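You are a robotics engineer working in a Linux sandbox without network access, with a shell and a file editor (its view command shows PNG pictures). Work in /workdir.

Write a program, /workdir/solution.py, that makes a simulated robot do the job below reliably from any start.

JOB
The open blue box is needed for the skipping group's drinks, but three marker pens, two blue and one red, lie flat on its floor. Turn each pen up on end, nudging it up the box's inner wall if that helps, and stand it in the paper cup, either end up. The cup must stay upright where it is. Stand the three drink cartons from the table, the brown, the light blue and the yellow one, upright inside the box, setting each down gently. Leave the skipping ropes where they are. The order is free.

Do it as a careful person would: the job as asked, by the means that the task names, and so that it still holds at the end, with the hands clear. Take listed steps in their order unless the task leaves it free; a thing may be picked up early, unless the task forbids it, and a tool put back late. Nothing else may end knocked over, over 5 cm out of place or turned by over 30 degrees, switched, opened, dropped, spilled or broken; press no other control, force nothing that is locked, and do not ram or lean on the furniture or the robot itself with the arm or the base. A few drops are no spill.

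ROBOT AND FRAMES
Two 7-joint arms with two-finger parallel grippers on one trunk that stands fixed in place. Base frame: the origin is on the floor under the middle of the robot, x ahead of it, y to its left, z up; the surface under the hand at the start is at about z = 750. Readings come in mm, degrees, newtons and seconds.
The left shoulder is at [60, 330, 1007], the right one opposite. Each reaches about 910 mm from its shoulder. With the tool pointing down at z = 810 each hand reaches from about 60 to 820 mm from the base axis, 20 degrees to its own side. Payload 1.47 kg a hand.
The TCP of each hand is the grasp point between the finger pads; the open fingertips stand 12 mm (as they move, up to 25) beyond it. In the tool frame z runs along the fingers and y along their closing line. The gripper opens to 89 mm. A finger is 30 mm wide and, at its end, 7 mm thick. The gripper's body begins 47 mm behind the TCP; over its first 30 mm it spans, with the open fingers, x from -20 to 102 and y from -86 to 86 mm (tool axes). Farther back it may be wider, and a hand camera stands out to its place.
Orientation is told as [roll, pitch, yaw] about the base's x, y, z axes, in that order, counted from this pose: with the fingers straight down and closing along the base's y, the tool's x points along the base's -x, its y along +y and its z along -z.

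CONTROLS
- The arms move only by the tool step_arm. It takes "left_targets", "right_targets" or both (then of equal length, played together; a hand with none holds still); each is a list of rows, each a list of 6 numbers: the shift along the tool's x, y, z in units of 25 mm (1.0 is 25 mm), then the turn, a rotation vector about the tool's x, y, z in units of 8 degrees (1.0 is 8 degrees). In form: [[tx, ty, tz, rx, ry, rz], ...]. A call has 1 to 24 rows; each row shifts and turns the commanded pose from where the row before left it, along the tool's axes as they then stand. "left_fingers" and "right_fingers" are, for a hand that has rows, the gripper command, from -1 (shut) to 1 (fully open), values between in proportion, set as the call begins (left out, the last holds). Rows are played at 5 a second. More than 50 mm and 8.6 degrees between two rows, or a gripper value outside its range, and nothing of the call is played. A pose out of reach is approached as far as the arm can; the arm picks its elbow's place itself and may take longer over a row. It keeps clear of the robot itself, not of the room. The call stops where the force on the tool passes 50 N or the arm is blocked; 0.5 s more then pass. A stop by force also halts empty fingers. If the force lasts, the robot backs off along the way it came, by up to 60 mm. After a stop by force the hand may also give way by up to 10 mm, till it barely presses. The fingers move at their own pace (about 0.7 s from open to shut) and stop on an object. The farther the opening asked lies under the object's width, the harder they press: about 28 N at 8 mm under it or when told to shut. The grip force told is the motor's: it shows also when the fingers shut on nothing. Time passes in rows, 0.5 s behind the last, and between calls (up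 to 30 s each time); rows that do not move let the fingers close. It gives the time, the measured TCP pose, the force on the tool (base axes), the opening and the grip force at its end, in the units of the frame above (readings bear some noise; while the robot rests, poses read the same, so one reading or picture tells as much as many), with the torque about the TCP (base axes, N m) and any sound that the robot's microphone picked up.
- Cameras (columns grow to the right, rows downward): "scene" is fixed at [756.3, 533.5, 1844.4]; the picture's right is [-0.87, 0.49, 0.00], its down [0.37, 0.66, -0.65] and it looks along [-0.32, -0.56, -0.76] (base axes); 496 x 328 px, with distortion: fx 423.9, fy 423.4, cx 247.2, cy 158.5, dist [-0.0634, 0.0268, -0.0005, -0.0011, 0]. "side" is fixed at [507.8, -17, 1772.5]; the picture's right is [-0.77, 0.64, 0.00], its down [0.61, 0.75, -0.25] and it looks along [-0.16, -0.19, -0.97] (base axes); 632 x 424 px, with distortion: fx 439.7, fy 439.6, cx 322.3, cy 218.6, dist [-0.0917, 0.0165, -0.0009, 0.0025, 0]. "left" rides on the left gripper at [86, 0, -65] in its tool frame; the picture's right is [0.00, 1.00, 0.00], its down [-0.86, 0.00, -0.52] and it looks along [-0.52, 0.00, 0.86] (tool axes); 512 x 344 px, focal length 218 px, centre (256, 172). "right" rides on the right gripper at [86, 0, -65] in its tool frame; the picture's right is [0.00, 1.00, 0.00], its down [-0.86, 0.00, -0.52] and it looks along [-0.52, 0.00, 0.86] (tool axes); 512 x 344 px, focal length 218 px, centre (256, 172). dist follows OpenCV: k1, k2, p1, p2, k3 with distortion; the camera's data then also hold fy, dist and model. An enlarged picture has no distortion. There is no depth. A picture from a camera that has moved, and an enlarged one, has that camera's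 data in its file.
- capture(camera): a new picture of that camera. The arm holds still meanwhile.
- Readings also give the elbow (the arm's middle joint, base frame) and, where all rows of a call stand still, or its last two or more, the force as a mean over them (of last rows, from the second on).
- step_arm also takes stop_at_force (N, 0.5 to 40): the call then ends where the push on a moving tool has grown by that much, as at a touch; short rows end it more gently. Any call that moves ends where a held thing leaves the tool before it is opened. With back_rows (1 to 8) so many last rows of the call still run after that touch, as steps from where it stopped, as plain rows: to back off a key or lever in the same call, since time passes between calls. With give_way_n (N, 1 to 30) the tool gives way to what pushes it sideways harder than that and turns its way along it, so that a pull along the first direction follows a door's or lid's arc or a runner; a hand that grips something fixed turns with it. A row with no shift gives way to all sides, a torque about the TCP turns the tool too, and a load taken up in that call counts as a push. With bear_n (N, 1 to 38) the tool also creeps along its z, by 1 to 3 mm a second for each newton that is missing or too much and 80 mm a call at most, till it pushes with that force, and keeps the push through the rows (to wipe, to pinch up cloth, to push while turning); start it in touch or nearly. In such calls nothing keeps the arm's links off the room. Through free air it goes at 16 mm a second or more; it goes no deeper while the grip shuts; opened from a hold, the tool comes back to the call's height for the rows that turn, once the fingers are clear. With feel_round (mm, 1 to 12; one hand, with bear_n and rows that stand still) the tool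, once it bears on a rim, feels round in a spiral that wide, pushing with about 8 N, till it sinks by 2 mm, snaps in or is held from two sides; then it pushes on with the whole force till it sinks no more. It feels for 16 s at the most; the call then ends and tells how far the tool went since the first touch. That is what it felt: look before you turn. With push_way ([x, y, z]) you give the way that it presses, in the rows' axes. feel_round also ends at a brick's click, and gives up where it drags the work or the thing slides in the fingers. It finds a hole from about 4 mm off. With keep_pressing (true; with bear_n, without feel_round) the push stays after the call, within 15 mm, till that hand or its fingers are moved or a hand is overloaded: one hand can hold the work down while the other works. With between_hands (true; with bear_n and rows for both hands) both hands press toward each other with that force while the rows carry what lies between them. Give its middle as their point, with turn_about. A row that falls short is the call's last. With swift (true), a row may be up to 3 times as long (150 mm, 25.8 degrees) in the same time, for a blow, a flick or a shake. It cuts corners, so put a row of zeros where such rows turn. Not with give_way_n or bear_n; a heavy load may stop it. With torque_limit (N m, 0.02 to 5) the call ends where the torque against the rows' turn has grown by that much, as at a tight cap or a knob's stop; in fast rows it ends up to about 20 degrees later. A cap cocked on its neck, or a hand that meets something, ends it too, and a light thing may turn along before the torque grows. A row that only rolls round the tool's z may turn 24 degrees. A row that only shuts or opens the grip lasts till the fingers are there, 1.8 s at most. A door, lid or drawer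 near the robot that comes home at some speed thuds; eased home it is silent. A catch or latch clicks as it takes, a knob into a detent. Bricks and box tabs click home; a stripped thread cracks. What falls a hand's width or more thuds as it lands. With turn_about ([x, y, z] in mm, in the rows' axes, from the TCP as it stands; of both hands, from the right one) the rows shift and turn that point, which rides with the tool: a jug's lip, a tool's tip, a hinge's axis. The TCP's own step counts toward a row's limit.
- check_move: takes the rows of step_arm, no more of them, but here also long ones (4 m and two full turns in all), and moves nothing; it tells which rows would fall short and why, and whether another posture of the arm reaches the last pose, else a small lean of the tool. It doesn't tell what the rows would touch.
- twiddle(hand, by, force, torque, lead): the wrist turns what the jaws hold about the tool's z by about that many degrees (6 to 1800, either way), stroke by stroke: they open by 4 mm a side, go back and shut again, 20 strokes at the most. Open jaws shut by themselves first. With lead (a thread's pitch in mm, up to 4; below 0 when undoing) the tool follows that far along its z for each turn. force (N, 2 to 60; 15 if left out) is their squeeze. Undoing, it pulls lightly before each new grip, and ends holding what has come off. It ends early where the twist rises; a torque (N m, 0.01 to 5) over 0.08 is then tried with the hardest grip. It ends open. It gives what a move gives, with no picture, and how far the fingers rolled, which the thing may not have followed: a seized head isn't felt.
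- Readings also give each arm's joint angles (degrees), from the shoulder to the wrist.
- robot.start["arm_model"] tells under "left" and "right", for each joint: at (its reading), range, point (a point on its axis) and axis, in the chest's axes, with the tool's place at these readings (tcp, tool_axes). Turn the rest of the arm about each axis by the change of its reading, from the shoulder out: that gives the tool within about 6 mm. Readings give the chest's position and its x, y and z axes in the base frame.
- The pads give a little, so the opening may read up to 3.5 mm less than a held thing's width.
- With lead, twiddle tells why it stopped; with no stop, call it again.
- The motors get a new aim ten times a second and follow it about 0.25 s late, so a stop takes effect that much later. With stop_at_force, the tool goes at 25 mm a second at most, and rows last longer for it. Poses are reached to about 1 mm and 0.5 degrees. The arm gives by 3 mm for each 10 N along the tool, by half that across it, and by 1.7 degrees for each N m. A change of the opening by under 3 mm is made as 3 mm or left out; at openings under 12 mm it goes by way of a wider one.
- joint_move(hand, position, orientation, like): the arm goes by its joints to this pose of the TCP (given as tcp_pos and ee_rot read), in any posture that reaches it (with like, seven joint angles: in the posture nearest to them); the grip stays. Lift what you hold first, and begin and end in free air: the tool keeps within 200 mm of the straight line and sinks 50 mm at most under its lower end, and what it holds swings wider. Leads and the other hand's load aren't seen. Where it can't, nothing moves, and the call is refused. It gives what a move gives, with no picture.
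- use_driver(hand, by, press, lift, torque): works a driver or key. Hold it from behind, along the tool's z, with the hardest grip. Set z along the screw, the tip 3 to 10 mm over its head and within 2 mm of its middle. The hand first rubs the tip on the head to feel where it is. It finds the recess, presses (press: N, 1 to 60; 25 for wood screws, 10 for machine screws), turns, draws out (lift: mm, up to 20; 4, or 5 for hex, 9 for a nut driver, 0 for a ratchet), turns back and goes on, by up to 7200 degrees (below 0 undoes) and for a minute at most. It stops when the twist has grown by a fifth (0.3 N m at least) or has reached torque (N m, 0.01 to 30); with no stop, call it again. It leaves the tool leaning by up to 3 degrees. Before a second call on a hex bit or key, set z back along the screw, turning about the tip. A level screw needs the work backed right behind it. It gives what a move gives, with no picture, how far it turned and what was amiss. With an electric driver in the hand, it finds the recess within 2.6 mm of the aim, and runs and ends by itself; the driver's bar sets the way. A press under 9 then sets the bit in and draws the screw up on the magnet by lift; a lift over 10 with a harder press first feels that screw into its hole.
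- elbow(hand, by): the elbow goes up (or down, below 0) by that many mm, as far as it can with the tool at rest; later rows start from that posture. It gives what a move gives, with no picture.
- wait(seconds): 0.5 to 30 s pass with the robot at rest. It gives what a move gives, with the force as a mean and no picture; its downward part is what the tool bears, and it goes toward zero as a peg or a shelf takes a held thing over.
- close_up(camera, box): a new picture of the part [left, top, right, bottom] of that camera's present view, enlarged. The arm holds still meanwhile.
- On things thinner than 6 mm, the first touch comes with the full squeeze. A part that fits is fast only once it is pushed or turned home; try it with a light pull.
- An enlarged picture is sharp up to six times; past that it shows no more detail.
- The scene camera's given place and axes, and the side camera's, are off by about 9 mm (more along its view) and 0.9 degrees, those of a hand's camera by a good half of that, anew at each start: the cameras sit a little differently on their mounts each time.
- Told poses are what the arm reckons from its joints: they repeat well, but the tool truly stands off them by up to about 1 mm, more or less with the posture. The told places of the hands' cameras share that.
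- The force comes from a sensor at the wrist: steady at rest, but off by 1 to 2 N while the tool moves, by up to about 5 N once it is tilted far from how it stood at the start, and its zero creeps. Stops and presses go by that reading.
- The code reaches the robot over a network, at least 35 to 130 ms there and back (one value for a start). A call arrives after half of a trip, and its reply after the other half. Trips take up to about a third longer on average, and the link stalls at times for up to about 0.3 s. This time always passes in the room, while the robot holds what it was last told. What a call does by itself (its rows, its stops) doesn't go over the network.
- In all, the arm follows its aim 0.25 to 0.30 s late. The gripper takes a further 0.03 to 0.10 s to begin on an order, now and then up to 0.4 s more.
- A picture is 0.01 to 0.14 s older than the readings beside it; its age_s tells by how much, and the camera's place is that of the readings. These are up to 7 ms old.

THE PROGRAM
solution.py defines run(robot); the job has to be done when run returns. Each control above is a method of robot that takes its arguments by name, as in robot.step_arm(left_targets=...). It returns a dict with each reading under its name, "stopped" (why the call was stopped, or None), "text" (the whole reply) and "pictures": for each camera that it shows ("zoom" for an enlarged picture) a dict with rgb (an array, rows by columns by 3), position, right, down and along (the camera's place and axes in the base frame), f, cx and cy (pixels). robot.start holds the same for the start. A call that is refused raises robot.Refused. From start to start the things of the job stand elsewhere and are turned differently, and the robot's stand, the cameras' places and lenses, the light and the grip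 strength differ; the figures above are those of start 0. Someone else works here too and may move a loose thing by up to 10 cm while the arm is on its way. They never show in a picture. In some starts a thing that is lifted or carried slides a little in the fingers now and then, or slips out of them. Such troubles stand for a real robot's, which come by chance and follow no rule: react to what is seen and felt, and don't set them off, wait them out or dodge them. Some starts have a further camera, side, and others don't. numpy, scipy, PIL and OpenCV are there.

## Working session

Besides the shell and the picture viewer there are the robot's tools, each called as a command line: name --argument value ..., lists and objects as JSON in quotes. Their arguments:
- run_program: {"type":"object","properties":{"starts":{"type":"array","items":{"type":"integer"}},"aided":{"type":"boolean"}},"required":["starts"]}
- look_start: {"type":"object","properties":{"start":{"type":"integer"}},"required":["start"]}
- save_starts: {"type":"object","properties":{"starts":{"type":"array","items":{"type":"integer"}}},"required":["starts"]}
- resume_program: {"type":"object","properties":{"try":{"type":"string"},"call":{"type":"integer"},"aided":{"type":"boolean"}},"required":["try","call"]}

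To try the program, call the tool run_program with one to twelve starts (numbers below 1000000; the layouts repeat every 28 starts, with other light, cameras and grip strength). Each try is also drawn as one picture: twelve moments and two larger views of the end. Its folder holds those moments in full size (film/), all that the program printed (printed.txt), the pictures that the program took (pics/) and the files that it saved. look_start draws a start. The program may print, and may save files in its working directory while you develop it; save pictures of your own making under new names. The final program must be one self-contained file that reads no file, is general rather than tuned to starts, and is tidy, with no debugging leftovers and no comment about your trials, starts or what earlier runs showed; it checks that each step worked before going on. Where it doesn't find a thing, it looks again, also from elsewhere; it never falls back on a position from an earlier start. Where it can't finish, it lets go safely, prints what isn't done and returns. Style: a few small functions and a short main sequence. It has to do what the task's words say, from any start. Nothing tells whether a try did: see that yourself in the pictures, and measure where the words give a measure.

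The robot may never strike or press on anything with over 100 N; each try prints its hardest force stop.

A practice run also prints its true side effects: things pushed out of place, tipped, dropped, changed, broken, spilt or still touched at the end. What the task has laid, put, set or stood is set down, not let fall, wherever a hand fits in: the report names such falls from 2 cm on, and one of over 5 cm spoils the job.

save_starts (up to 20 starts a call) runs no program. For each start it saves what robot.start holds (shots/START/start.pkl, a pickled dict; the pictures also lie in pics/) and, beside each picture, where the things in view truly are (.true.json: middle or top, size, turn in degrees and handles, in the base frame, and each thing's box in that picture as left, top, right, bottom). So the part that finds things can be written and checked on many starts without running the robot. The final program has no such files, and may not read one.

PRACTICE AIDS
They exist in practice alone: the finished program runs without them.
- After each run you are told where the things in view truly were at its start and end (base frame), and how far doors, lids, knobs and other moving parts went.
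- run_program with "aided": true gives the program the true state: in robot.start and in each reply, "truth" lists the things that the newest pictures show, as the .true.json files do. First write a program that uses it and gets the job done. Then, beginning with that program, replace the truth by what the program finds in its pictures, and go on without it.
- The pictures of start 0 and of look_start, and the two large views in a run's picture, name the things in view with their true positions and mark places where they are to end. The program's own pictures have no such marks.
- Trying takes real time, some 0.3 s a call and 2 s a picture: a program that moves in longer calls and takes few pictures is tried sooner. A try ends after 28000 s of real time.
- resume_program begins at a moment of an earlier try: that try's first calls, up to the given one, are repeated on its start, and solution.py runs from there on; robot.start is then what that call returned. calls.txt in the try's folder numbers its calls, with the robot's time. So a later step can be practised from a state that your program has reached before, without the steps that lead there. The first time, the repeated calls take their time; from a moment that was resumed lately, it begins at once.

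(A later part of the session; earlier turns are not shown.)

```bash
cd /workdir && wc -l main.py && sed -n 1,330p main.py
```

```text
938 main.py
"""Stand the marker pens from the blue box in the paper cup, then stand the drink cartons in the box.

The hand cameras are calibrated on the rim of the box, and things are found by fitting their edges and
colours to the pictures. One hand lifts a lying thing, the other takes it by its end and stands it up.
Lengths are in mm, angles in degrees, and places in the base frame unless said otherwise.
"""
from collections import namedtuple
from itertools import product

import cv2
import numpy as np
from scipy.spatial.transform import Rotation

X, Y, Z = np.eye(3)
DOWN = np.diag([-1.0, 1.0, -1.0])       # tool axes at zero roll, pitch and yaw
CAMERA, CAMERA_TILT = np.array([86.0, 0, -65]), 31
TABLE, BOX_FLOOR, CUP_FLOOR, RIM = 750, 753, 756, 888
WORKSPACE = np.array([520.0, 0, TABLE]), (230, 700)
COUNT = 3                               # of pens, and of cartons


# ------------------------------------------------------------------ geometry

def turn(vector):
    """Rotation matrices of rotation vectors."""
    return Rotation.from_rotvec(vector, degrees=True).as_matrix()


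def swing(a, b):
    """The shortest rotation vector that takes direction a to direction b."""
    normal = np.cross(a, b)
    size = max(np.linalg.norm(normal), 1e-9)
    return normal / size * np.degrees(np.arctan2(size, a @ b))


def down(yaw):
    return turn(Z * yaw) @ DOWN


def heading(yaw):
    return turn(Z * yaw)[:, 0]


def bearing(vector):
    return np.degrees(np.arctan2(vector[1], vector[0]))


def nearest(angle, wanted, period=360):
    return wanted + (angle - wanted + period / 2) % period - period / 2


def grid(*values):
    return np.stack(np.meshgrid(*values, indexing="ij"), -1).reshape(-1, len(values)).astype(float)


def level(point, height):
    return np.array([point[0], point[1], height], float)


def apart(a, b):
    """Horizontal distance."""
    return np.linalg.norm((a - b)[..., :2], axis=-1)


def ramp(value, zero, one):
    return np.clip((value - zero) / (one - zero), 0, 1)


# ------------------------------------------------------------------ what the things look like
# A sample is (point, direction across the edge, normal of its face) in the thing's own axes.
# The x axis of a pen runs to its cap, that of a carton to its top. Sizes are half lengths.

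Shape = namedtuple("Shape", "size edges layer paint period step least")
Thing = namedtuple("Thing", "shape at axes score")


def line(start, end, across, count):
    return [(point, across, Z) for point in np.linspace(start, end, 2 * count + 1)[1::2]]


def outline(x, y, z, long, short):
    return [sample for side in (1, -1) for sample in line([-x, side * y, z], [x, side * y, z], Y, long)
            + line([side * x, -y, z], [side * x, y, z], X, short)]


def ring(radius, z, count):
    return [(heading(yaw) * radius + Z * z, heading(yaw), Z) for yaw in np.arange(count) * 360 / count]


def arc(x, radius, normal):
    return [([x, 0.35 * side * radius, 0.94 * radius], X, normal) for side in (1, -1)]


def spots(xs, ys, z):
    return [(point, X, Z) for point in grid(xs, ys, [z])]


def faces(samples, *turns):
    return [sample for vector in turns for sample in np.array(samples) @ turn(vector).T]


WIDE, NARROW, TOP = (X * 0, X * 180), (X * 90, X * -90), Y * 90
BOX = Shape(np.array([119, 89, 68.5]), outline(119, 89, 68, 8, 7), "blue",
            {"blue": spots([-110, 110], [-60, 0, 60], 68) + spots([-60, 60], [-80, 80], 68)}, 180, 8, 0.35)
CUP = Shape(np.array([45, 45, 56]), ring(44.5, 56, 24), "colour", {"grey": ring(37, 56, 8)}, 0, 4, 0.45)
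CAP = Shape(np.array([15, 15, 135]), ring(8, 0, 12), "colour", {"cap": ring(4, 0, 5)}, 0, 2, 0.55)
PEN = Shape(np.array([67.5, 9, 9]),
            [sample for side in (1, -1) for sample in line([-58, 8.7 * side, 0], [16, 8.7 * side, 0], Y, 6)
             + line([22, 9 * side, 0], [62, 9 * side, 0], Y, 3) + arc(67.5 * side, 7.3, [-0.5 * side, 0, 0.87])
             + arc(67.5 * side, -7.3, X * side)] + 2 * (arc(-60, 8.7, Z) + arc(18, 8.7, Z)), "colour",
            {"barrel": spots([-54, -40, -4, 12], [0], 8), "cap": spots([27, 42, 57], [0], 8)}, 360, 4, 0.5)
CARTON = Shape(np.array([52.5, 25, 17.5]),
               faces(outline(52.5, 25, 17.5, 4, 2), *WIDE) + faces(outline(52.5, 17.5, 25, 4, 2), *NARROW)
               + faces(outline(17.5, 25, 52.5, 4, 4) + line([-3, -25, 52.5], [-3, 25, 52.5], X, 4), TOP), "colour",
               {"white": faces(spots([3, 12], [-17, 0, 17], 52.5), TOP) + faces(spots([-40], [-15, 15], 17.5), *WIDE),
                "carton": faces(spots([-10], [-17, 0, 17], 52.5), TOP) + faces(spots([-3, 27], [-15, 15], 17.5), *WIDE)
                + faces(spots([-22, 48], [0], 25), *NARROW)}, 360, 5, 0.5)
FLAT, STANDING, FALLEN = [np.eye(3)], [turn(Y * -90)], [turn(X * roll) for roll in (0, 90, 180, 270)]


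def hand_points(opening):
    """Points on the skin of the gripper and its camera, in the tool's axes."""
    y, tip = opening / 2, fingertip(opening)
    link = np.arccos((y - 9) / 55) - np.radians(27)
    knuckle_y, knuckle_z = 35 + 55.5 * np.cos(link), -91 + 55.5 * np.sin(link)
    sections = [[(-15, 15, y, tip), (-15, 15, y + 7, tip), (-15, 15, y + 7, tip - 11)],
                [(-9, 9, y + 13, tip - 11), (-15, 15, y + 17, tip - 44), (-7, 7, knuckle_y, knuckle_z), (-7, 7, 45, -92)],
                [(-18, 22, 46, -47), (-20, 24, 52, -56), (-26, 30, 52, -100), (-28, 28, 52, -170)],
                [(-24, 28, 20, -47), (-39, 39, 20, -150), (-39, 39, 20, -260)],
                [(-56, -30, 20, -83), (-56, -30, 20, -119)], [(76, 99, 16, -58), (70, 111, 16, -85), (85, 92, 16, -102)]]
    return np.array([(x, side * y, z) for section in sections for a, b in zip(section, section[1:])
                     for *xs, y, z in np.linspace(a, b, 5) for x in xs for side in (1, -1)])


def fingertip(opening):
    """How far the fingertips stand beyond the TCP."""
    return np.sqrt(55 ** 2 - (opening / 2 - 9) ** 2) - 30


def clearance(points, thing):
    """Distance of each point from a thing, below zero within it. The box is hollow and tapers."""
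    local = (points - thing.at) @ thing.axes
    outside = (abs(local) - thing.shape.size).max(-1)
    if thing.shape is not BOX:
        return outside
    corner = abs(local[..., :2]) - [90.5, 60.5] - 0.126 * local[..., 2:]
    return np.maximum(outside, 12 - np.linalg.norm(np.maximum(corner, 0), axis=-1) - np.minimum(corner.max(-1), 0))


def within(thing, other):
    return (abs((thing.at - other.at) @ other.axes) < other.shape.size + 3).all()


def width(thing, direction):
    return 2 * abs(direction @ thing.axes) @ thing.shape.size


def standing(thing):
    return thing.axes[2, 0] > 0.7


# ------------------------------------------------------------------ seeing

def white_balance(pictures):
    """Colour gains of a camera, taken from the pale green table top."""
    rgb = np.vstack([picture["rgb"].reshape(-1, 3) for picture in pictures]) + 8.0
    red, blue = np.log(rgb[:, [0, 2]] / rgb[:, 1:2]).T
    table = (abs(red + 0.2) < 0.25) & (abs(blue + 0.25) < 0.3) & (red + blue < -0.2) & (rgb[:, 1] > 80)
    return np.exp([-0.105 - np.median(red[table]), 0, -0.175 - np.median(blue[table])])


def materials(rgb):
    """Layers that tell how well each pixel suits a material, and one for the colour steps at edges."""
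    r, g, b = cv2.split(cv2.GaussianBlur(np.float32(rgb), (0, 0), 0.6))
    red, blue, light = np.log(r / g), np.log(b / g), np.log(g)
    grey = ramp(np.hypot(red, blue), 0.15, 0.08)
    yellow = ramp(blue, -0.5, -0.8) * ramp(abs(red - 0.08), 0.3, 0.2)
    brown = ramp(np.hypot(red - 0.38, blue + 0.13), 0.27, 0.17) * ramp(light, 3.1, 3.5)
    pale_blue = ramp(np.hypot(red + 0.3, blue - 0.33), 0.3, 0.18) * ramp(light, 3.8, 4.2)
    return {"colour": cv2.merge([0.5 * g, r - g, b - g]) / (15 + 0.15 * cv2.blur(g, (9, 9))[..., None]),
            "blue": 2 * ramp(blue - red, 0.1, 0.6), "grey": grey, "carton": yellow + brown + pale_blue,
            "white": ramp(np.hypot(red, blue - 0.03), 0.19, 0.11) * ramp(light, 3.8, 4.3),
            "barrel": ramp(np.hypot(red + 0.07, blue - 0.13), 0.3, 0.2) * ramp(light, 3.3, 3.7),
            "cap": np.maximum(ramp(red, 0.3, 0.45), ramp(blue - red, 0.35, 0.55)) * ramp(light, 2.8, 3.2)}


class View:
    """A picture of a hand camera, against which shapes are tried."""

    def __init__(self, picture, gains, mount):
        self.at = np.array(picture["position"], float)
        self.axes = np.column_stack([picture[axis] for axis in ("right", "down", "along")])
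        self.at, self.axes = self.shifted(mount)
        self.focal, self.centre = picture["f"], np.float32([picture["cx"], picture["cy"]])
        self.layers = materials((picture["rgb"] + 8.0) * gains)

    def shifted(self, mount):
        """The camera's place and axes with a mounting error: three shifts and three turns in its own axes."""
        return self.at + mount[..., :3] @ self.axes.T, self.axes @ turn(mount[..., 3:6])

    def read(self, layer, points):
        """A layer's values at points in the camera's axes, NaN outside the picture."""
        pixels = np.float32(points[..., :2] * (self.focal / np.maximum(points[..., 2:], 1)) + self.centre)
        return cv2.remap(self.layers[layer], pixels, None, cv2.INTER_LINEAR, borderValue=(np.nan,) * 3)

    def match(self, shape, at, axes, slack=None, mount=np.zeros(6)):
        """How well, from 0 to 1, a shape fits at each pose: by its paint and, given a slack, by its edges."""
        eye, eye_axes = self.shifted(mount)
        if shape is PEN:                # being round, it shows every camera its broad side
            across = np.cross(eye - at, axes[..., 0])
            across /= np.linalg.norm(across, axis=1, keepdims=True)
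            axes = np.stack([axes[..., 0], across, np.cross(axes[..., 0], across)], -1)
        at, axes = np.float32((at - eye)[:, None] @ eye_axes), np.float32(np.swapaxes(axes, 1, 2) @ eye_axes)

        def placed(samples):
            point, across, normal = np.float32(samples).swapaxes(0, 1)
            point = at + point @ axes
            ray = point / np.linalg.norm(point, axis=2, keepdims=True)
            return point, across, ray, ramp(-(normal @ axes * ray).sum(2), 0.15, 0.8) + 1e-6

        score = 1
        for layer, samples in shape.paint.items():
            point, _, _, facing = placed(samples)
            fit = (np.nan_to_num(self.read(layer, point)).clip(0, 1) * facing).sum(1)
            score = score * ((fit + 0.1) / (facing.sum(1) + 0.2)) ** (0.5 / len(shape.paint))
        if slack is None:
            return score
        point, across, ray, facing = placed(shape.edges)
        gap = np.cross(ray, np.cross(across @ axes, ray))
        gap *= np.maximum(point[..., 2:] / 170, slack) / (np.linalg.norm(gap, axis=2, keepdims=True) + 1e-6)
        step = np.atleast_3d(np.nan_to_num(self.read(shape.layer, point + gap) - self.read(shape.layer, point - gap)))
        return score * np.average(np.tanh(np.linalg.norm(step, axis=2)), 1, facing)

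    def sees(self, points):
        return np.isfinite(self.read("grey", ((points - self.at) @ self.axes)[:, None]))[:, 0]


def climb(score, start, spread, rounds=12, count=160):
    """Maximise score(candidates, slack) with a cloud of candidates that closes in on its best members."""
    rng = np.random.default_rng(0)
    best, cloud = np.array(start, float), np.diag(np.square(spread))
    for share in np.linspace(1, 0, rounds):
        candidates = rng.multivariate_normal(best, cloud, count)
        elite = candidates[np.argsort(-score(candidates, spread[0] * share ** 2))[:count // 8]]
        cloud = 0.3 * cloud + 0.7 * (elite - best).T @ (elite - best) / len(elite)
        best = elite.mean(0)
    return best, score(best[None], 0)[0]


def candidates(shape, views, rest, floor, near, reach, count):
    """The best fits of a shape that rests on a floor in a given way, within reach of a point."""
    height = floor + abs(rest[2]) @ shape.size

    def score(places, slack=None):
        scores = np.zeros((len(views), len(places)))
        for first in range(0, len(places), 20000):
            part = places[first:first + 20000]
            at, axes = part * [1, 1, 0] + Z * height, turn(part[:, 2:] * Z) @ rest
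            for row, view in zip(scores, views):
                seen = np.flatnonzero(view.sees(at))
                if len(seen):
                    row[first + seen] = view.match(shape, at[seen], axes[seen], slack)
        return np.sort(scores, 0)[-2:].mean(0)

    steps = shape.step * np.array([1, 1, 80 / (abs(rest[:2]) @ shape.size).max()])
    spans = [np.arange(-span, span + 1, shape.step) + middle for middle, span in zip(near, np.broadcast_to(reach, 2))]
    places = grid(*spans, np.arange(0, shape.period + 0.1, steps[2]))
    places = places[np.argsort(-score(places))[:6000]]
    places = places[np.argsort(-score(places, 0.6 * shape.step))]
    while count and len(places):
        best, value = climb(score, places[0], 0.6 * steps)
        yield Thing(shape, level(best, height), turn(Z * best[2]) @ rest, value)
        alike = (apart(places, places[0]) < 3 * shape.step) & (abs(nearest(places[:, 2] - places[0, 2], 0)) < 60)
        places, count = places[~alike], count - 1


def find(shape, views, near, reach, rests=FLAT, floor=TABLE, most=1, doubt=1.0):
    """The things of a shape that the pictures show around a point, best first."""
    things = []
    fits = [fit for rest in rests for fit in candidates(shape, views, rest, floor, near, reach, 2 * most + 1)]
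    for fit in sorted(fits, key=lambda fit: -fit.score):
        if fit.score > doubt * shape.least and not any(within(fit, thing) or within(thing, fit) for thing in things):
            things.append(fit)
    return things[:most]


def refit(thing, view):
    """A known thing as a new picture shows it, up to 12 cm off, or None. Where it was, a poorer fit will do."""
    shape, floor = thing.shape, thing.at[2] - width(thing, Z) / 2
    found = find(shape, [view], thing.at, 120, [thing.axes], floor, COUNT if shape.period == 360 else 1, 0.6)
    found = [fit for fit in found if fit.score > shape.least or apart(fit.at, thing.at) < 8]
    return min(found, key=lambda fit: apart(fit.at, thing.at), default=None)


def polish(thing, view, frame, spread):
    """Shift and tilt a thing till it fits a picture best. The likely spread is told in the axes of a frame."""
    def posed(q):
        return thing.at + q[..., :3] @ frame.T, turn(q[..., 3:] @ frame.T) @ thing.axes

    def score(q, slack):
        return view.match(thing.shape, *posed(q), slack) / (1 + 0.005 * np.square(q / spread).sum(1))

    best, value = climb(score, np.zeros(6), spread, 24, 400)
    return Thing(thing.shape, *posed(best), value)


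def mounting_error(views, box):
    """The error in a hand camera's mounting under which its pictures agree on the rim of the box."""
    def fit(shape, start, spread):
        def score(q, slack):
            at, axes = box.at + q[:, 6:] * [1, 1, 0], turn(q[:, 8:] * Z) @ box.axes
            return np.mean([view.match(shape, at, axes, 1.5 * slack, q[:, :6]) for view in views], 0)
        return climb(score, start, spread, 30, 400)

    rough, _ = fit(BOX, np.zeros(9), [8, 8, 16, 0.5, 0.5, 0.5, 14, 14, 2])
    fine, score = fit(BOX._replace(layer="colour"), rough, [1, 1, 1.3, 0.08, 0.08, 0.08, 1, 1, 0.2])
    return fine[:6], score


# ------------------------------------------------------------------ the arms

class Retry(Exception):
    """A step did not work: look again and start the item anew."""


def check(passed, problem):
    if not passed:
        raise Retry(problem)
```

```bash
cd /workdir && sed -n 330,640p main.py
```

```text
class Arm:
    """One arm with its gripper and hand camera. A pose is (place of the TCP, axes of the tool)."""

    def __init__(self, robot, side, readings):
        self.robot, self.side, self.readings = robot, side, readings
        self.sign = 1 if side == "left" else -1
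        self.shoulder = np.array(readings["chest position"]) + [60, 330 * self.sign, 0]
        self.gains, self.mount = np.ones(3), np.zeros(6)
        self.load = None                # the held thing, in the tool's axes

    @property
    def pose(self):
        angles = Rotation.from_euler("xyz", self.readings[self.side + "_ee_rot"], degrees=True)
        return np.array(self.readings[self.side + "_tcp_pos"]), angles.as_matrix() @ DOWN

    @property
    def opening(self):
        return self.readings[self.side + "_opening"]

    def angles(self, axes):
        """The tool's lean, as a rotation vector, and its yaw within the wrist's range."""
        lean = swing(-Z, axes[:, 2])
        return np.append(lean, nearest(bearing(turn(-lean) @ -axes[:, 0]), 160 * self.sign))

    def strain(self, at, axes):
        """About how many mm a pose lies beyond the arm's reach or the wrist's range, below zero within."""
        x, y, z = (at - self.shoulder) @ axes
        return max(np.hypot(np.hypot(x, y) - 76, z - 247) - 645, abs(self.angles(axes)[3] - 160 * self.sign) - 150)

    def eased(self, at, axes, pivot):
        """A pose leaned about a pivot, if need be, till the arm reaches it."""
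        outward = np.cross(pivot - self.shoulder, Z)
        leans = turn(np.arange(0, 26)[:, None] * outward / np.linalg.norm(outward))
        poses = [(pivot + lean @ (at - pivot), lean @ axes) for lean in leans]
        return next((pose for pose in poses if self.strain(*pose) < 0), poses[-1])

    def call(self, control, **arguments):
        """Work a control and note its readings. Tells whether it ran to its end."""
        self.readings.update(control(**arguments))
        if self.load and not self.holds():
            self.load = None
            raise Retry("it slipped out")
        return not self.readings["stopped"]

    def step(self, rows, opening=None, **options):
        if opening is not None:
            options[self.side + "_fingers"] = float(np.clip(opening / 44.4 - 1, -1, 1))
        return self.call(self.robot.step_arm, **{self.side + "_targets": rows}, **options)

    def move(self, *poses, pace=40, **options):
        """Go through poses in straight lines, by pace mm a row. Tells whether the last one was reached."""
        (at, axes), rows = self.pose, []
        for goal, goal_axes in poses:
            first, last = self.angles(axes), self.angles(goal_axes)
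            count = int(max(np.linalg.norm(goal - at) / pace, np.linalg.norm(last - first) / min(pace / 2, 7.5))) + 1
            for angles in np.linspace(first, last, count + 1)[1:]:
                turned = turn(angles[:3]) @ down(angles[3])
                spin = Rotation.from_matrix(axes.T @ turned).as_rotvec(degrees=True)
                rows.append(np.append((goal - at) @ axes / count / 25, spin / 8).tolist())
                axes = turned
            at = goal
        played = all(self.step(rows[i:i + 24], **options) for i in range(0, len(rows), 24))
        return played and np.linalg.norm(self.pose[0] - at) < 5 and np.abs(self.pose[1] - axes).max() < 0.05

    def grip(self, opening):
        self.step([[0] * 6], opening)

    def rise(self, height=1000):
        at, axes = self.pose
        if at[2] < height - 5:
            self.move(self.eased(level(at, height), axes, level(at, height - 100)), pace=30)

    def travel(self, at, axes):
        """Go by the joints, above all things, to a pose and into a posture that suits the work."""
        self.rise(1040 if self.load else 1000)
        angles = Rotation.from_matrix(axes @ DOWN).as_euler("xyz", degrees=True)
        try:
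            self.call(self.robot.joint_move, hand=self.side, position=at.tolist(), orientation=angles.tolist(),
                      like=[45, -37, -43, 110, -25, 98, -85])
        except self.robot.Refused:
            self.move((at, axes))

    def park(self):
        """Go out of the other arm's way."""
        self.travel(np.array([400, 470 * self.sign, 1130]), down(90 * self.sign))

    def picture(self, eye=None, yaw=90, tilt=CAMERA_TILT):
        """A picture from where the hand is, or from a point above the table."""
        if eye is not None:
            axes = down(yaw * self.sign) @ turn(Y * tilt)
            self.move(self.eased(eye - axes @ CAMERA, axes, eye), opening=None if self.load else 89)
        return self.robot.capture(camera=self.side)["pictures"][self.side]

    def look(self, *where):
        return View(self.picture(*where), self.gains, self.mount)

    def holds(self):
        return self.load is not None and self.opening > 1.4 * self.load.shape.size.min()

    def take(self, thing):
        """Shut the fingers on a thing."""
        at, axes = self.pose
        self.grip(0)
        self.load = thing._replace(at=(thing.at - at) @ axes * [1, 0, 1], axes=axes.T @ thing.axes)
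        if not self.holds():
            self.release()
            raise Retry("the fingers missed it")

    def release(self, spare=14):
        self.load = None
        self.grip(self.opening + spare)

    def measure(self):
        """Look how the held thing sits in the fingers now, and return it in the base frame."""
        check(self.holds(), "it slipped out")
        (at, axes), load = self.pose, self.load
        seen = polish(load._replace(at=at + axes @ load.at, axes=axes @ load.axes), self.look(), axes,
                      [5, 1, 5, 1.5, 7, 1.5])
        check(seen.score > 0.3, "it does not sit in the fingers as it should")
        self.load = seen._replace(at=(seen.at - at) @ axes, axes=axes.T @ seen.axes)
        return seen

    def pose_for(self, centre, direction, axes):
        """The pose, close to the given axes, that puts the held thing's middle at a point and its length
        along a direction."""
        length = axes @ self.load.axes[:, 0]
        axes = turn(swing(length * np.sign(length @ direction), direction)) @ axes
        return centre - axes @ self.load.at, axes


# ------------------------------------------------------------------ knowing where things are

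class Scene:
    """The two arms, the things as last seen, and what has been set down where."""

    def __init__(self, robot):
        self.robot, readings = robot, dict(robot.start)
        self.arms = [Arm(robot, side, readings) for side in ("left", "right")]
        self.box, self.cup, self.cartons, self.pens, self.surveys = None, None, [], [], 0
        self.pens_stood = []            # bearings, from the cup's middle, at which pens were stood in it
        self.pens_seen = []             # and at which pens were last seen there
        self.slots = []                 # places along the box of the cartons stood in it
        self.tried = []                 # points at which the fingers went for a lying thing in vain

    def arm_for(self, thing):
        """The arm on that side of the box on which a thing is."""
        return self.arms[int(thing.at[1] < self.box.at[1])]

    def other(self, arm):
        return self.arms[arm is self.arms[0]]

    def holder(self):
        return next((arm for arm in self.arms if arm.holds()), None)

    def inside(self, thing):
        return within(thing, self.box)

    def floor(self, thing):
        return BOX_FLOOR if self.inside(thing) else TABLE

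    def obstacles(self, target):
        cup = [self.cup._replace(at=self.cup.at + 30 * Z)] if self.cup else []
        return [self.box] + cup + [thing for thing in self.cartons + self.pens if not within(thing, target)]


def survey(scene):
    """Pictures of the whole work area, from other points each time."""
    views, shift = [], (0, 50, -40)[scene.surveys % 3]
    scene.surveys += 1
    for arm in scene.arms:
        pictures = [arm.picture(np.array([x + shift, y * arm.sign, 1230.0]))
                    for x, y in ((440, 570), (500, 400), (430, 230), (500, 60))]
        arm.park()
        arm.gains = white_balance(pictures)
        views += [View(picture, arm.gains, arm.mount) for picture in pictures]
    boxes = find(BOX, views, *WORKSPACE, doubt=0.6)
    check(boxes, "the box is not to be seen")
    scene.box = boxes[0]
    return views


def calibrate(scene):
    """Measure how each hand camera sits on its mount."""
    survey(scene)
    for arm in scene.arms:
        views = [View(arm.picture(level(scene.box.at + [x, y * arm.sign, 0], z), yaw, tilt), arm.gains, np.zeros(6))
                 for x, y, z, yaw, tilt in ((0, 0, 1200, 90, 31), (-30, 30, 1090, 60, 31), (0, -50, 1100, 90, 5),
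                                            (0, 20, 1150, 130, 31), (-40, 0, 1100, 200, 31))]
        arm.park()
        arm.mount, score = mounting_error(views, scene.box)
        check(score > 0.7, "the pictures of the box do not agree")


def take_stock(scene):
    """Survey the table for the cup and the cartons. Returns the pictures."""
    views = survey(scene)
    scene.cup = next(iter(find(CUP, views, *WORKSPACE)), None)
    cartons = find(CARTON, views, *WORKSPACE, STANDING, most=COUNT, doubt=1.25)
    if len(cartons) < COUNT:
        cartons = find(CARTON, views, *WORKSPACE, STANDING + FALLEN, most=COUNT)
    scene.cartons = [carton._replace(at=carton.at + (scene.floor(carton) - TABLE) * Z) for carton in cartons]
    return views


def look_again(arm, thing):
    """Look down on a thing that may have been moved. Returns it as it is now, and the picture."""
    beside = np.array([np.copysign(80, 470 - thing.at[0]), 60, 0]) * bool(arm.load)
    for shift in ([0, 0, 0], [0, 30, 20], [50, 60, 0], [-50, -40, 40]):
        view = arm.look(level(thing.at, 1150) + (beside + shift) * [1, arm.sign, 1])
        seen = refit(thing, view)
        if seen and apart(seen.at, thing.at) < 15:
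            return seen, view
        thing = seen or thing
    raise Retry("a thing is no longer where it was")


def still_there(arm, thing):
    """A thing as seen from just above it, provided that nobody has moved it meanwhile."""
    view = arm.look()
    seen = refit(thing, view)
    if not seen or apart(seen.at, thing.at) > 8:
        seen = polish(seen if seen and apart(seen.at, thing.at) < 28 else thing, view, np.eye(3), [5, 5, 8, 7, 7, 3])
    alike = (seen.axes * thing.axes).sum(0)
    check(seen.score > 0.6 * seen.shape.least and apart(seen.at, thing.at) < 20, "it has been moved")
    check(min(alike[0], abs(alike[1])) > 0.94, "it has been turned")
    return seen


def look_in_cup(scene, arm):
    """See where the cup is, and on which sides of it pens stand."""
    check(scene.cup, "the cup is not to be seen")
    scene.cup, view = look_again(arm, scene.cup)
    caps = find(CAP, [view], scene.cup.at, 48, most=min(len(scene.pens_stood), COUNT))
    scene.pens_seen = [bearing(cap.at - scene.cup.at) for cap in caps if apart(cap.at, scene.cup.at) < 55]


def look_in_box(scene, arm):
    """See where the box is, and which cartons stand in it."""
    outside = [carton for carton in scene.cartons if not scene.inside(carton)]
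    scene.box, view = look_again(arm, scene.box)
    seen = find(CARTON, [view], scene.box.at, 85, STANDING, BOX_FLOOR, COUNT)
    scene.cartons = outside + [carton for carton in seen if scene.inside(carton)]


# ------------------------------------------------------------------ taking things

def hand_clearance(pose, opening, obstacles):
    points = pose[0] + hand_points(opening) @ pose[1].T
    return min(clearance(points, obstacle).min() for obstacle in obstacles)


def overlap(thing):
    """How far the fingers reach over the end of a thing that they hold upright."""
    return 22 if thing.shape is PEN else 31


def end_grip(thing, head, span):
    """Where the TCP goes to take a thing by one end."""
    return thing.at + head * (thing.shape.size[0] - overlap(thing) + fingertip(span))


class LyingGrasp:
    """A way to take a lying thing crosswise with one end left free. In the box the hand leans to pinch it and
    carries it from the wall to the middle, where there is room to stand upright and take it properly."""

    def __init__(self, scene, arm, thing, end, shift, pitch):
        self.head, self.pitch, self.choice = end * thing.axes[:, 0], pitch, (end, shift, pitch)
        self.point, self.across = point, across = thing.at - shift * self.head, np.cross(Z, self.head)
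        self.offset = np.clip((point - scene.box.at) @ across, -54, 54) * scene.inside(thing)
        aside, self.span = self.offset * across, width(thing, across)
        top = thing.at[2] + width(thing, Z) / 2
        depth = max(top - 24, scene.floor(thing) + 1)
        self.enter = [self.pose(point - aside, 0 * aside, 9, height) for height in (RIM + 17, top + 28)]
        self.above = self.pose(point, aside, 9, top + 6)
        self.straddle = self.pose(point, aside, 9, depth + 7 * ramp(abs(self.offset), 20, 0))
        self.pinch = at, axes = self.pose(point, 0.85 * aside, 2, depth - 3)
        leans = [(done, self.axes(aside * max(0.85 - done, 0))) for done in np.linspace(0, 1, 5)]
        self.carry = [(point - aside * done + (6 - 4 * done) * Z + lean @ ((at - point) @ axes), lean)
                      for done, lean in leans]
        self.upright = self.pose(point - aside, 0 * aside, 6, depth)
        room = min(hand_clearance(pose, self.span + spare, scene.obstacles(thing))
                   for pose, spare in ((self.straddle, 9), (self.upright, 3)))
        strain = max(arm.strain(*pose) for pose in self.enter + [self.above, self.straddle])
        self.cost = (max(6 - room, 0) + max(strain, 0) + 0.3 * max(abs(self.offset) - 38, 0) + 0.1 * pitch
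                     + 0.05 * abs(shift - 20) + (end < 0) + 3 * sum(apart(point, other) < 6 for other in scene.tried))

    def axes(self, aside):
        """The hand leans so that its body stays amid the rim while the fingers are aside of the box's middle."""
        return turn(swing(-Z, aside - 84 * Z)) @ down(bearing(-self.head)) @ turn(Y * self.pitch)

    def pose(self, point, aside, spare, height):
        """The fingers round a point, with their lowest corner at a height."""
        axes = self.axes(aside)
        lowest = point[2] + (hand_points(self.span + spare) @ axes[2]).min()
        return point + axes[:, 2] * (height - lowest) / axes[2, 2], axes


def best_lying_grasp(scene, arm, thing):
    """The grasp with most room, of those that leave the other hand enough of the thing to take."""
    grasps = [LyingGrasp(scene, arm, thing, *choice)
              for choice in product((1, -1) if thing.shape is PEN else (1,), (0, 10, 20, 30), (0, 8, 16, 24))
              if thing.shape.size[0] - overlap(thing) + choice[1] + 1.3 * choice[2] >= 58]
    return min(grasps, key=lambda grasp: grasp.cost)


def free_side(scene, pen):
    """How much room a pen has on its freer side, and the direction to that side."""
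    ways = [side * np.cross(Z, pen.axes[:, 0]) for side in (1, -1)]
    return max(((min(clearance(pen.at + 22 * way, other) for other in scene.obstacles(pen)), way) for way in ways),
               key=lambda side: side[0])
```

```bash
cd /workdir && sed -n 640,960p main.py
```

```text
               key=lambda side: side[0])


def roll_clear(arm, grasp, way):
    """With one fingertip, roll a pen away from what it lies against."""
    def pose(drawn, gap):
        axes = grasp.axes(0.8 * (grasp.offset * grasp.across + drawn * way))
        tip = [0, -10 * np.sign(way @ axes[:, 1]), fingertip(20) + gap]
        return grasp.point + (drawn - 3) * way + 9 * Z - axes @ tip, axes

    arm.move(grasp.above)
    arm.move(pose(0, 10), opening=20)
    arm.step([[0] * 6] * 10, bear_n=3)
    arm.move(pose(16, (pose(0, 0)[0] - arm.pose[0]) @ arm.pose[1][:, 2]), pace=2)
    arm.move(pose(16, 20))


def get_round(arm, grasp):
    """Feel down till the fingers stand on both sides of a lying thing. Tells whether they do."""
    arm.move(grasp.above)
    arm.move(grasp.straddle, stop_at_force=6)
    arm.grip(grasp.span + 2)
    arm.move(grasp.pinch, pace=2, stop_at_force=3)
    return arm.pose[0][2] - grasp.pinch[0][2] < 6


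def take_lying(scene, arm, thing):
    grasp = best_lying_grasp(scene, arm, thing)
    scene.tried.append(grasp.point)
    check(arm.move(grasp.enter[0], opening=grasp.span + 9), "the hand did not get there")
    try:
        check(arm.move(grasp.enter[1], grasp.above, stop_at_force=12), "the way down is blocked")
        thing = still_there(arm, thing)
        grasp = LyingGrasp(scene, arm, thing, *grasp.choice)
        if abs(grasp.offset) > 53 or not get_round(arm, grasp):
            if thing.shape is PEN:
                roll_clear(arm, grasp, free_side(scene, thing)[1])
            raise Retry("there was no room for the fingers")
        arm.take(thing)
        if abs(grasp.offset) > 8:
            arm.move(*grasp.carry, pace=6)
            arm.release(7)
            arm.move(grasp.upright, stop_at_force=6)
            arm.take(thing._replace(at=thing.at - grasp.offset * grasp.across))
    finally:
        arm.move(*grasp.enter[::-1], pace=30)
    scene.tried.clear()
    arm.rise(950)


def take_standing(scene, arm, carton):
    """Take a standing carton by its top, from the side that leaves the fingers most room."""
    def way(carton, yaw, spare):
        axes = down(nearest(bearing(carton.axes[:, 2]), yaw, 90))
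        span = width(carton, axes[:, 1])
        return (end_grip(carton, Z, span), axes), span + spare

    def cost(choice):
        (at, axes), opening = way(carton, *choice)
        rooms = [hand_clearance((at + lift * Z, axes), opening, scene.obstacles(carton)) for lift in (0, 8, 16)]
        return (np.maximum(8 - np.array(rooms), 0).sum() + max(arm.strain(at, axes), 0) - 0.15 * opening
                + 0.005 * abs(arm.angles(axes)[3] - 120 * arm.sign))

    choice = min(product(bearing(carton.axes[:, 2]) + np.arange(0, 360, 90), (22, 14, 8)), key=cost)
    (at, axes), opening = way(carton, *choice)
    check(arm.move(arm.eased(level(at, 940), axes, at), opening=opening), "the hand did not get there")
    check(arm.move((at + 42 * Z, axes), stop_at_force=5), "the way down is blocked")
    carton = still_there(arm, carton)
    (at, axes), _ = way(carton, *choice)
    arm.move((at + 42 * Z, axes))
    arm.move((at, axes), stop_at_force=4)
    check(arm.pose[0][2] - at[2] < 18, "the fingers landed on something")
    arm.take(carton)
    arm.rise(1005)


def hand_over(scene, giver):
    """Over the box, pass a thing that one hand holds crosswise to the other, which takes it by its end."""
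    taker, tilt = scene.other(giver), turn(X * -42 * giver.sign)
    head = tilt @ (-Y * giver.sign)
    giver.move(giver.pose_for(level(scene.box.at, 980), head, tilt @ down(90 * giver.sign)))
    axes, span = turn(swing(Z, head)) @ down(90 * taker.sign), giver.opening + 1
    at = end_grip(giver.measure(), head, span)
    ready = [(at + 70 * head + [0, 60 * taker.sign, 40], axes), (at + 45 * head, axes)]
    try:
        check(taker.move(*ready, opening=span + 22), "the other hand did not get there")
        thing = giver.measure()
        at = end_grip(thing, thing.axes[:, 0] * np.sign(thing.axes[:, 0] @ head), span)
        check(taker.move((at, axes), stop_at_force=5) and giver.holds(), "the other hand did not get round it")
        taker.take(thing)
    except Retry:
        taker.release()
        taker.move(*ready[::-1])
        raise
    giver.release()
    at, axes = giver.pose
    giver.move((at - 60 * axes[:, 2], axes))
    giver.park()
    return taker


# ------------------------------------------------------------------ setting things down

def standing_pose(arm, foot, axis, yaw, lift=0):
    """The pose that stands the held thing on a point along an axis, or holds it that far above."""
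    at, axes = arm.pose_for(foot + axis * arm.load.shape.size[0], axis, down(yaw))
    return arm.eased(at + lift * Z, axes, foot + lift * Z)


def set_down(arm, pose, force):
    """Lower the held thing to a pose till it is felt to stand, let go and withdraw."""
    (at, axes), start = pose, arm.pose
    try:
        arm.move((at - 10 * Z, axes), stop_at_force=force)
        check(arm.pose[0][2] - at[2] < 15, "it met something on the way down")
        arm.release()
    finally:
        arm.move(start, pace=25)


def stand_in_cup(scene, arm):
    """Stand the held pen in the cup, leaning on the part of the rim that is farthest from the other pens."""
    yaw = 90 * arm.sign
    arm.move((level(arm.pose[0], 1055), down(yaw)))
    look_in_cup(scene, arm)
    cup, before, taken = scene.cup, len(scene.pens_seen), scene.pens_seen + scene.pens_stood
    side = max(yaw + np.arange(0, 360, 10), key=lambda a: min([115] + [abs(nearest(a - b, 0)) for b in taken]))
    foot, axis = level(cup.at, CUP_FLOOR) + 12 * heading(side), turn(heading(side + 90) * 8) @ Z
    arm.move(standing_pose(arm, foot + 6 * heading(side), axis, yaw, 160))
    arm.measure()
    check(arm.move(standing_pose(arm, foot + 6 * heading(side), axis, yaw, 140)), "the hand did not get there")
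    set_down(arm, standing_pose(arm, foot, axis, yaw), 2)
    scene.pens_stood.append(side)
    look_in_cup(scene, arm)
    check(len(scene.pens_seen) > before, "the pen is not to be seen in the cup")
    arm.park()


def free_slot(scene, arm):
    """The free place along the box that is nearest to the arm."""
    def foot(slot):
        return level(scene.box.at + slot * along(scene.box), BOX_FLOOR + 10)

    others = [carton for carton in scene.cartons if scene.inside(carton)]
    free = [slot for slot in (-58, 0, 58) if slot not in scene.slots and all(clearance(foot(slot), other) > 24 for other in others)]
    check(free, "there is no room in the box")
    return min(free, key=lambda slot: apart(foot(slot), arm.shoulder))


def along(box):
    """The direction of the box's length that points to the robot's left."""
    return box.axes[:, 0] * np.sign(box.axes[1, 0])


def stand_in_box(scene, arm):
    """Stand the held carton on a free place in the box."""
    slot = free_slot(scene, arm)
    foot, yaw = level(scene.box.at + slot * along(scene.box), BOX_FLOOR), bearing(along(scene.box) * arm.sign)
    arm.travel(*standing_pose(arm, foot, Z, yaw, 190))
    arm.measure()
    check(arm.move(standing_pose(arm, foot, Z, yaw, 145)), "the hand did not get there")
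    set_down(arm, standing_pose(arm, foot, Z, yaw), 3)
    scene.slots.append(slot)
    look_in_box(scene, arm)
    check(sum(stowed(scene, carton) for carton in scene.cartons) == len(scene.slots), "a carton does not stand right")
    arm.park()


def stowed(scene, carton):
    """Whether a carton stands in the box where one was set down."""
    return standing(carton) and any(apart(carton.at, scene.box.at + slot * along(scene.box)) < 15 for slot in scene.slots)


def lay_in_box(scene, arm):
    """Put down in the middle of the box whatever the hand holds."""
    axes = down(bearing(along(scene.box) * arm.sign))
    if not lengthwise(arm.load):
        axes = arm.pose_for(scene.box.at, along(scene.box), axes)[1]
    at = scene.box.at + 20 * arm.sign * along(scene.box)
    arm.move(arm.eased(level(at, 1045), axes, at))
    arm.move((level(at, BOX_FLOOR + 20), axes), stop_at_force=3)
    arm.release()
    arm.rise()


def lengthwise(load):
    return abs(load.axes[2, 0]) > 0.75


# ------------------------------------------------------------------ the job

def fetch_pen(scene):
    """Take the next loose pen, and return the arm that holds it; None if no pen is left."""
    if len(scene.pens_seen) == COUNT:
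        return None
    check(scene.cup, "the cup is not to be seen")
    giver = scene.other(scene.arm_for(scene.cup))
    scene.box, view = look_again(giver, scene.box)
    scene.pens = [pen for pen in find(PEN, [view], scene.box.at, 64, FLAT, BOX_FLOOR, COUNT) if scene.inside(pen)]
    if scene.pens:
        take_lying(scene, giver, min(scene.pens, key=lambda pen: best_lying_grasp(scene, giver, pen).cost
                                     + 8 * (free_side(scene, pen)[0] < 0)))
        return giver
    giver.park()
    strays = [pen for pen in find(PEN, take_stock(scene), *WORKSPACE, most=COUNT) if apart(pen.at, scene.cup.at) > 45]
    if not strays:
        return None
    arm = min(scene.arms, key=lambda arm: best_lying_grasp(scene, arm, strays[0]).cost + 3 * (arm is not giver))
    take_lying(scene, arm, look_again(arm, strays[0])[0])
    if arm is not giver:
        lay_in_box(scene, arm)
        arm.park()
        return fetch_pen(scene)
    return arm


def fetch_carton(scene):
    """Take the next carton that is not yet in its place, and return the arm that holds it; None if none is left."""
    loose = [carton for carton in scene.cartons if not stowed(scene, carton)]
    if not loose:
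        check(len(scene.slots) == COUNT, "a carton is not to be seen")
        return None
    scene.pens, carton = [], min(loose, key=lambda carton: apart(carton.at, scene.box.at))
    if standing(carton):
        arm = scene.arm_for(carton)
    else:
        arm = min(scene.arms, key=lambda arm: best_lying_grasp(scene, arm, carton).cost)
    seen, _ = look_again(arm, carton)
    scene.cartons = [other for other in scene.cartons if other is not carton]
    (take_standing if standing(carton) else take_lying)(scene, arm, seen)
    return arm


def move_next(scene, fetch, stand):
    """Bring one more thing to its place. Tells whether there was one."""
    arm = scene.holder() or fetch(scene)
    if arm:
        stand(scene, arm if lengthwise(arm.load) else hand_over(scene, arm))
    return bool(arm)


def recover(scene, again):
    """After a step that failed: go on with what is still held, unless that failed again; else look at all anew."""
    if again and scene.holder():
        lay_in_box(scene, scene.holder())
    for arm in sorted(scene.arms, key=Arm.holds):
        if not arm.holds():
            arm.release()
        arm.park()
    if scene.holder():
        scene.box, _ = look_again(scene.holder(), scene.box)
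    else:
        take_stock(scene)
        scene.slots = [slot for slot in scene.slots if any(
            standing(c) and apart(c.at, scene.box.at + slot * along(scene.box)) < 15 for c in scene.cartons)]


def persist(scene, step, *arguments):
    """Repeat a step for as long as it finds something to do. Tells whether it came to its end."""
    failures = in_a_row = 0
    while failures < 9:
        try:
            if in_a_row:
                recover(scene, in_a_row % 3 == 0)
            if not step(scene, *arguments):
                return True
            in_a_row = 0
        except (Retry, scene.robot.Refused) as problem:
            print("Trying again:", problem)
            failures, in_a_row = failures + 1, in_a_row + 1
    return False


def prepare(scene):
    for arm in scene.arms[::-1]:
        arm.park()
    calibrate(scene)
    take_stock(scene)


def inspect(scene):
    """Let go of what is still held, and have a last look into the cup and the box."""
    if scene.holder():
        lay_in_box(scene, scene.holder())
    for look, thing in ((look_in_box, scene.box), (look_in_cup, scene.cup)):
        if thing:
            look(scene, scene.arm_for(thing))
            scene.arm_for(thing).park()


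def run(robot):
    scene = Scene(robot)
    if persist(scene, prepare):
        if persist(scene, move_next, fetch_pen, stand_in_cup):
            persist(scene, move_next, fetch_carton, stand_in_box)
        persist(scene, inspect)
    pens, cartons = len(scene.pens_seen), sum(stowed(scene, carton) for carton in scene.cartons)
    if min(pens, cartons) < COUNT:
        print(f"Not done: {COUNT - pens} pen(s) are not in the cup, {COUNT - cartons} carton(s) not in the box.")
```

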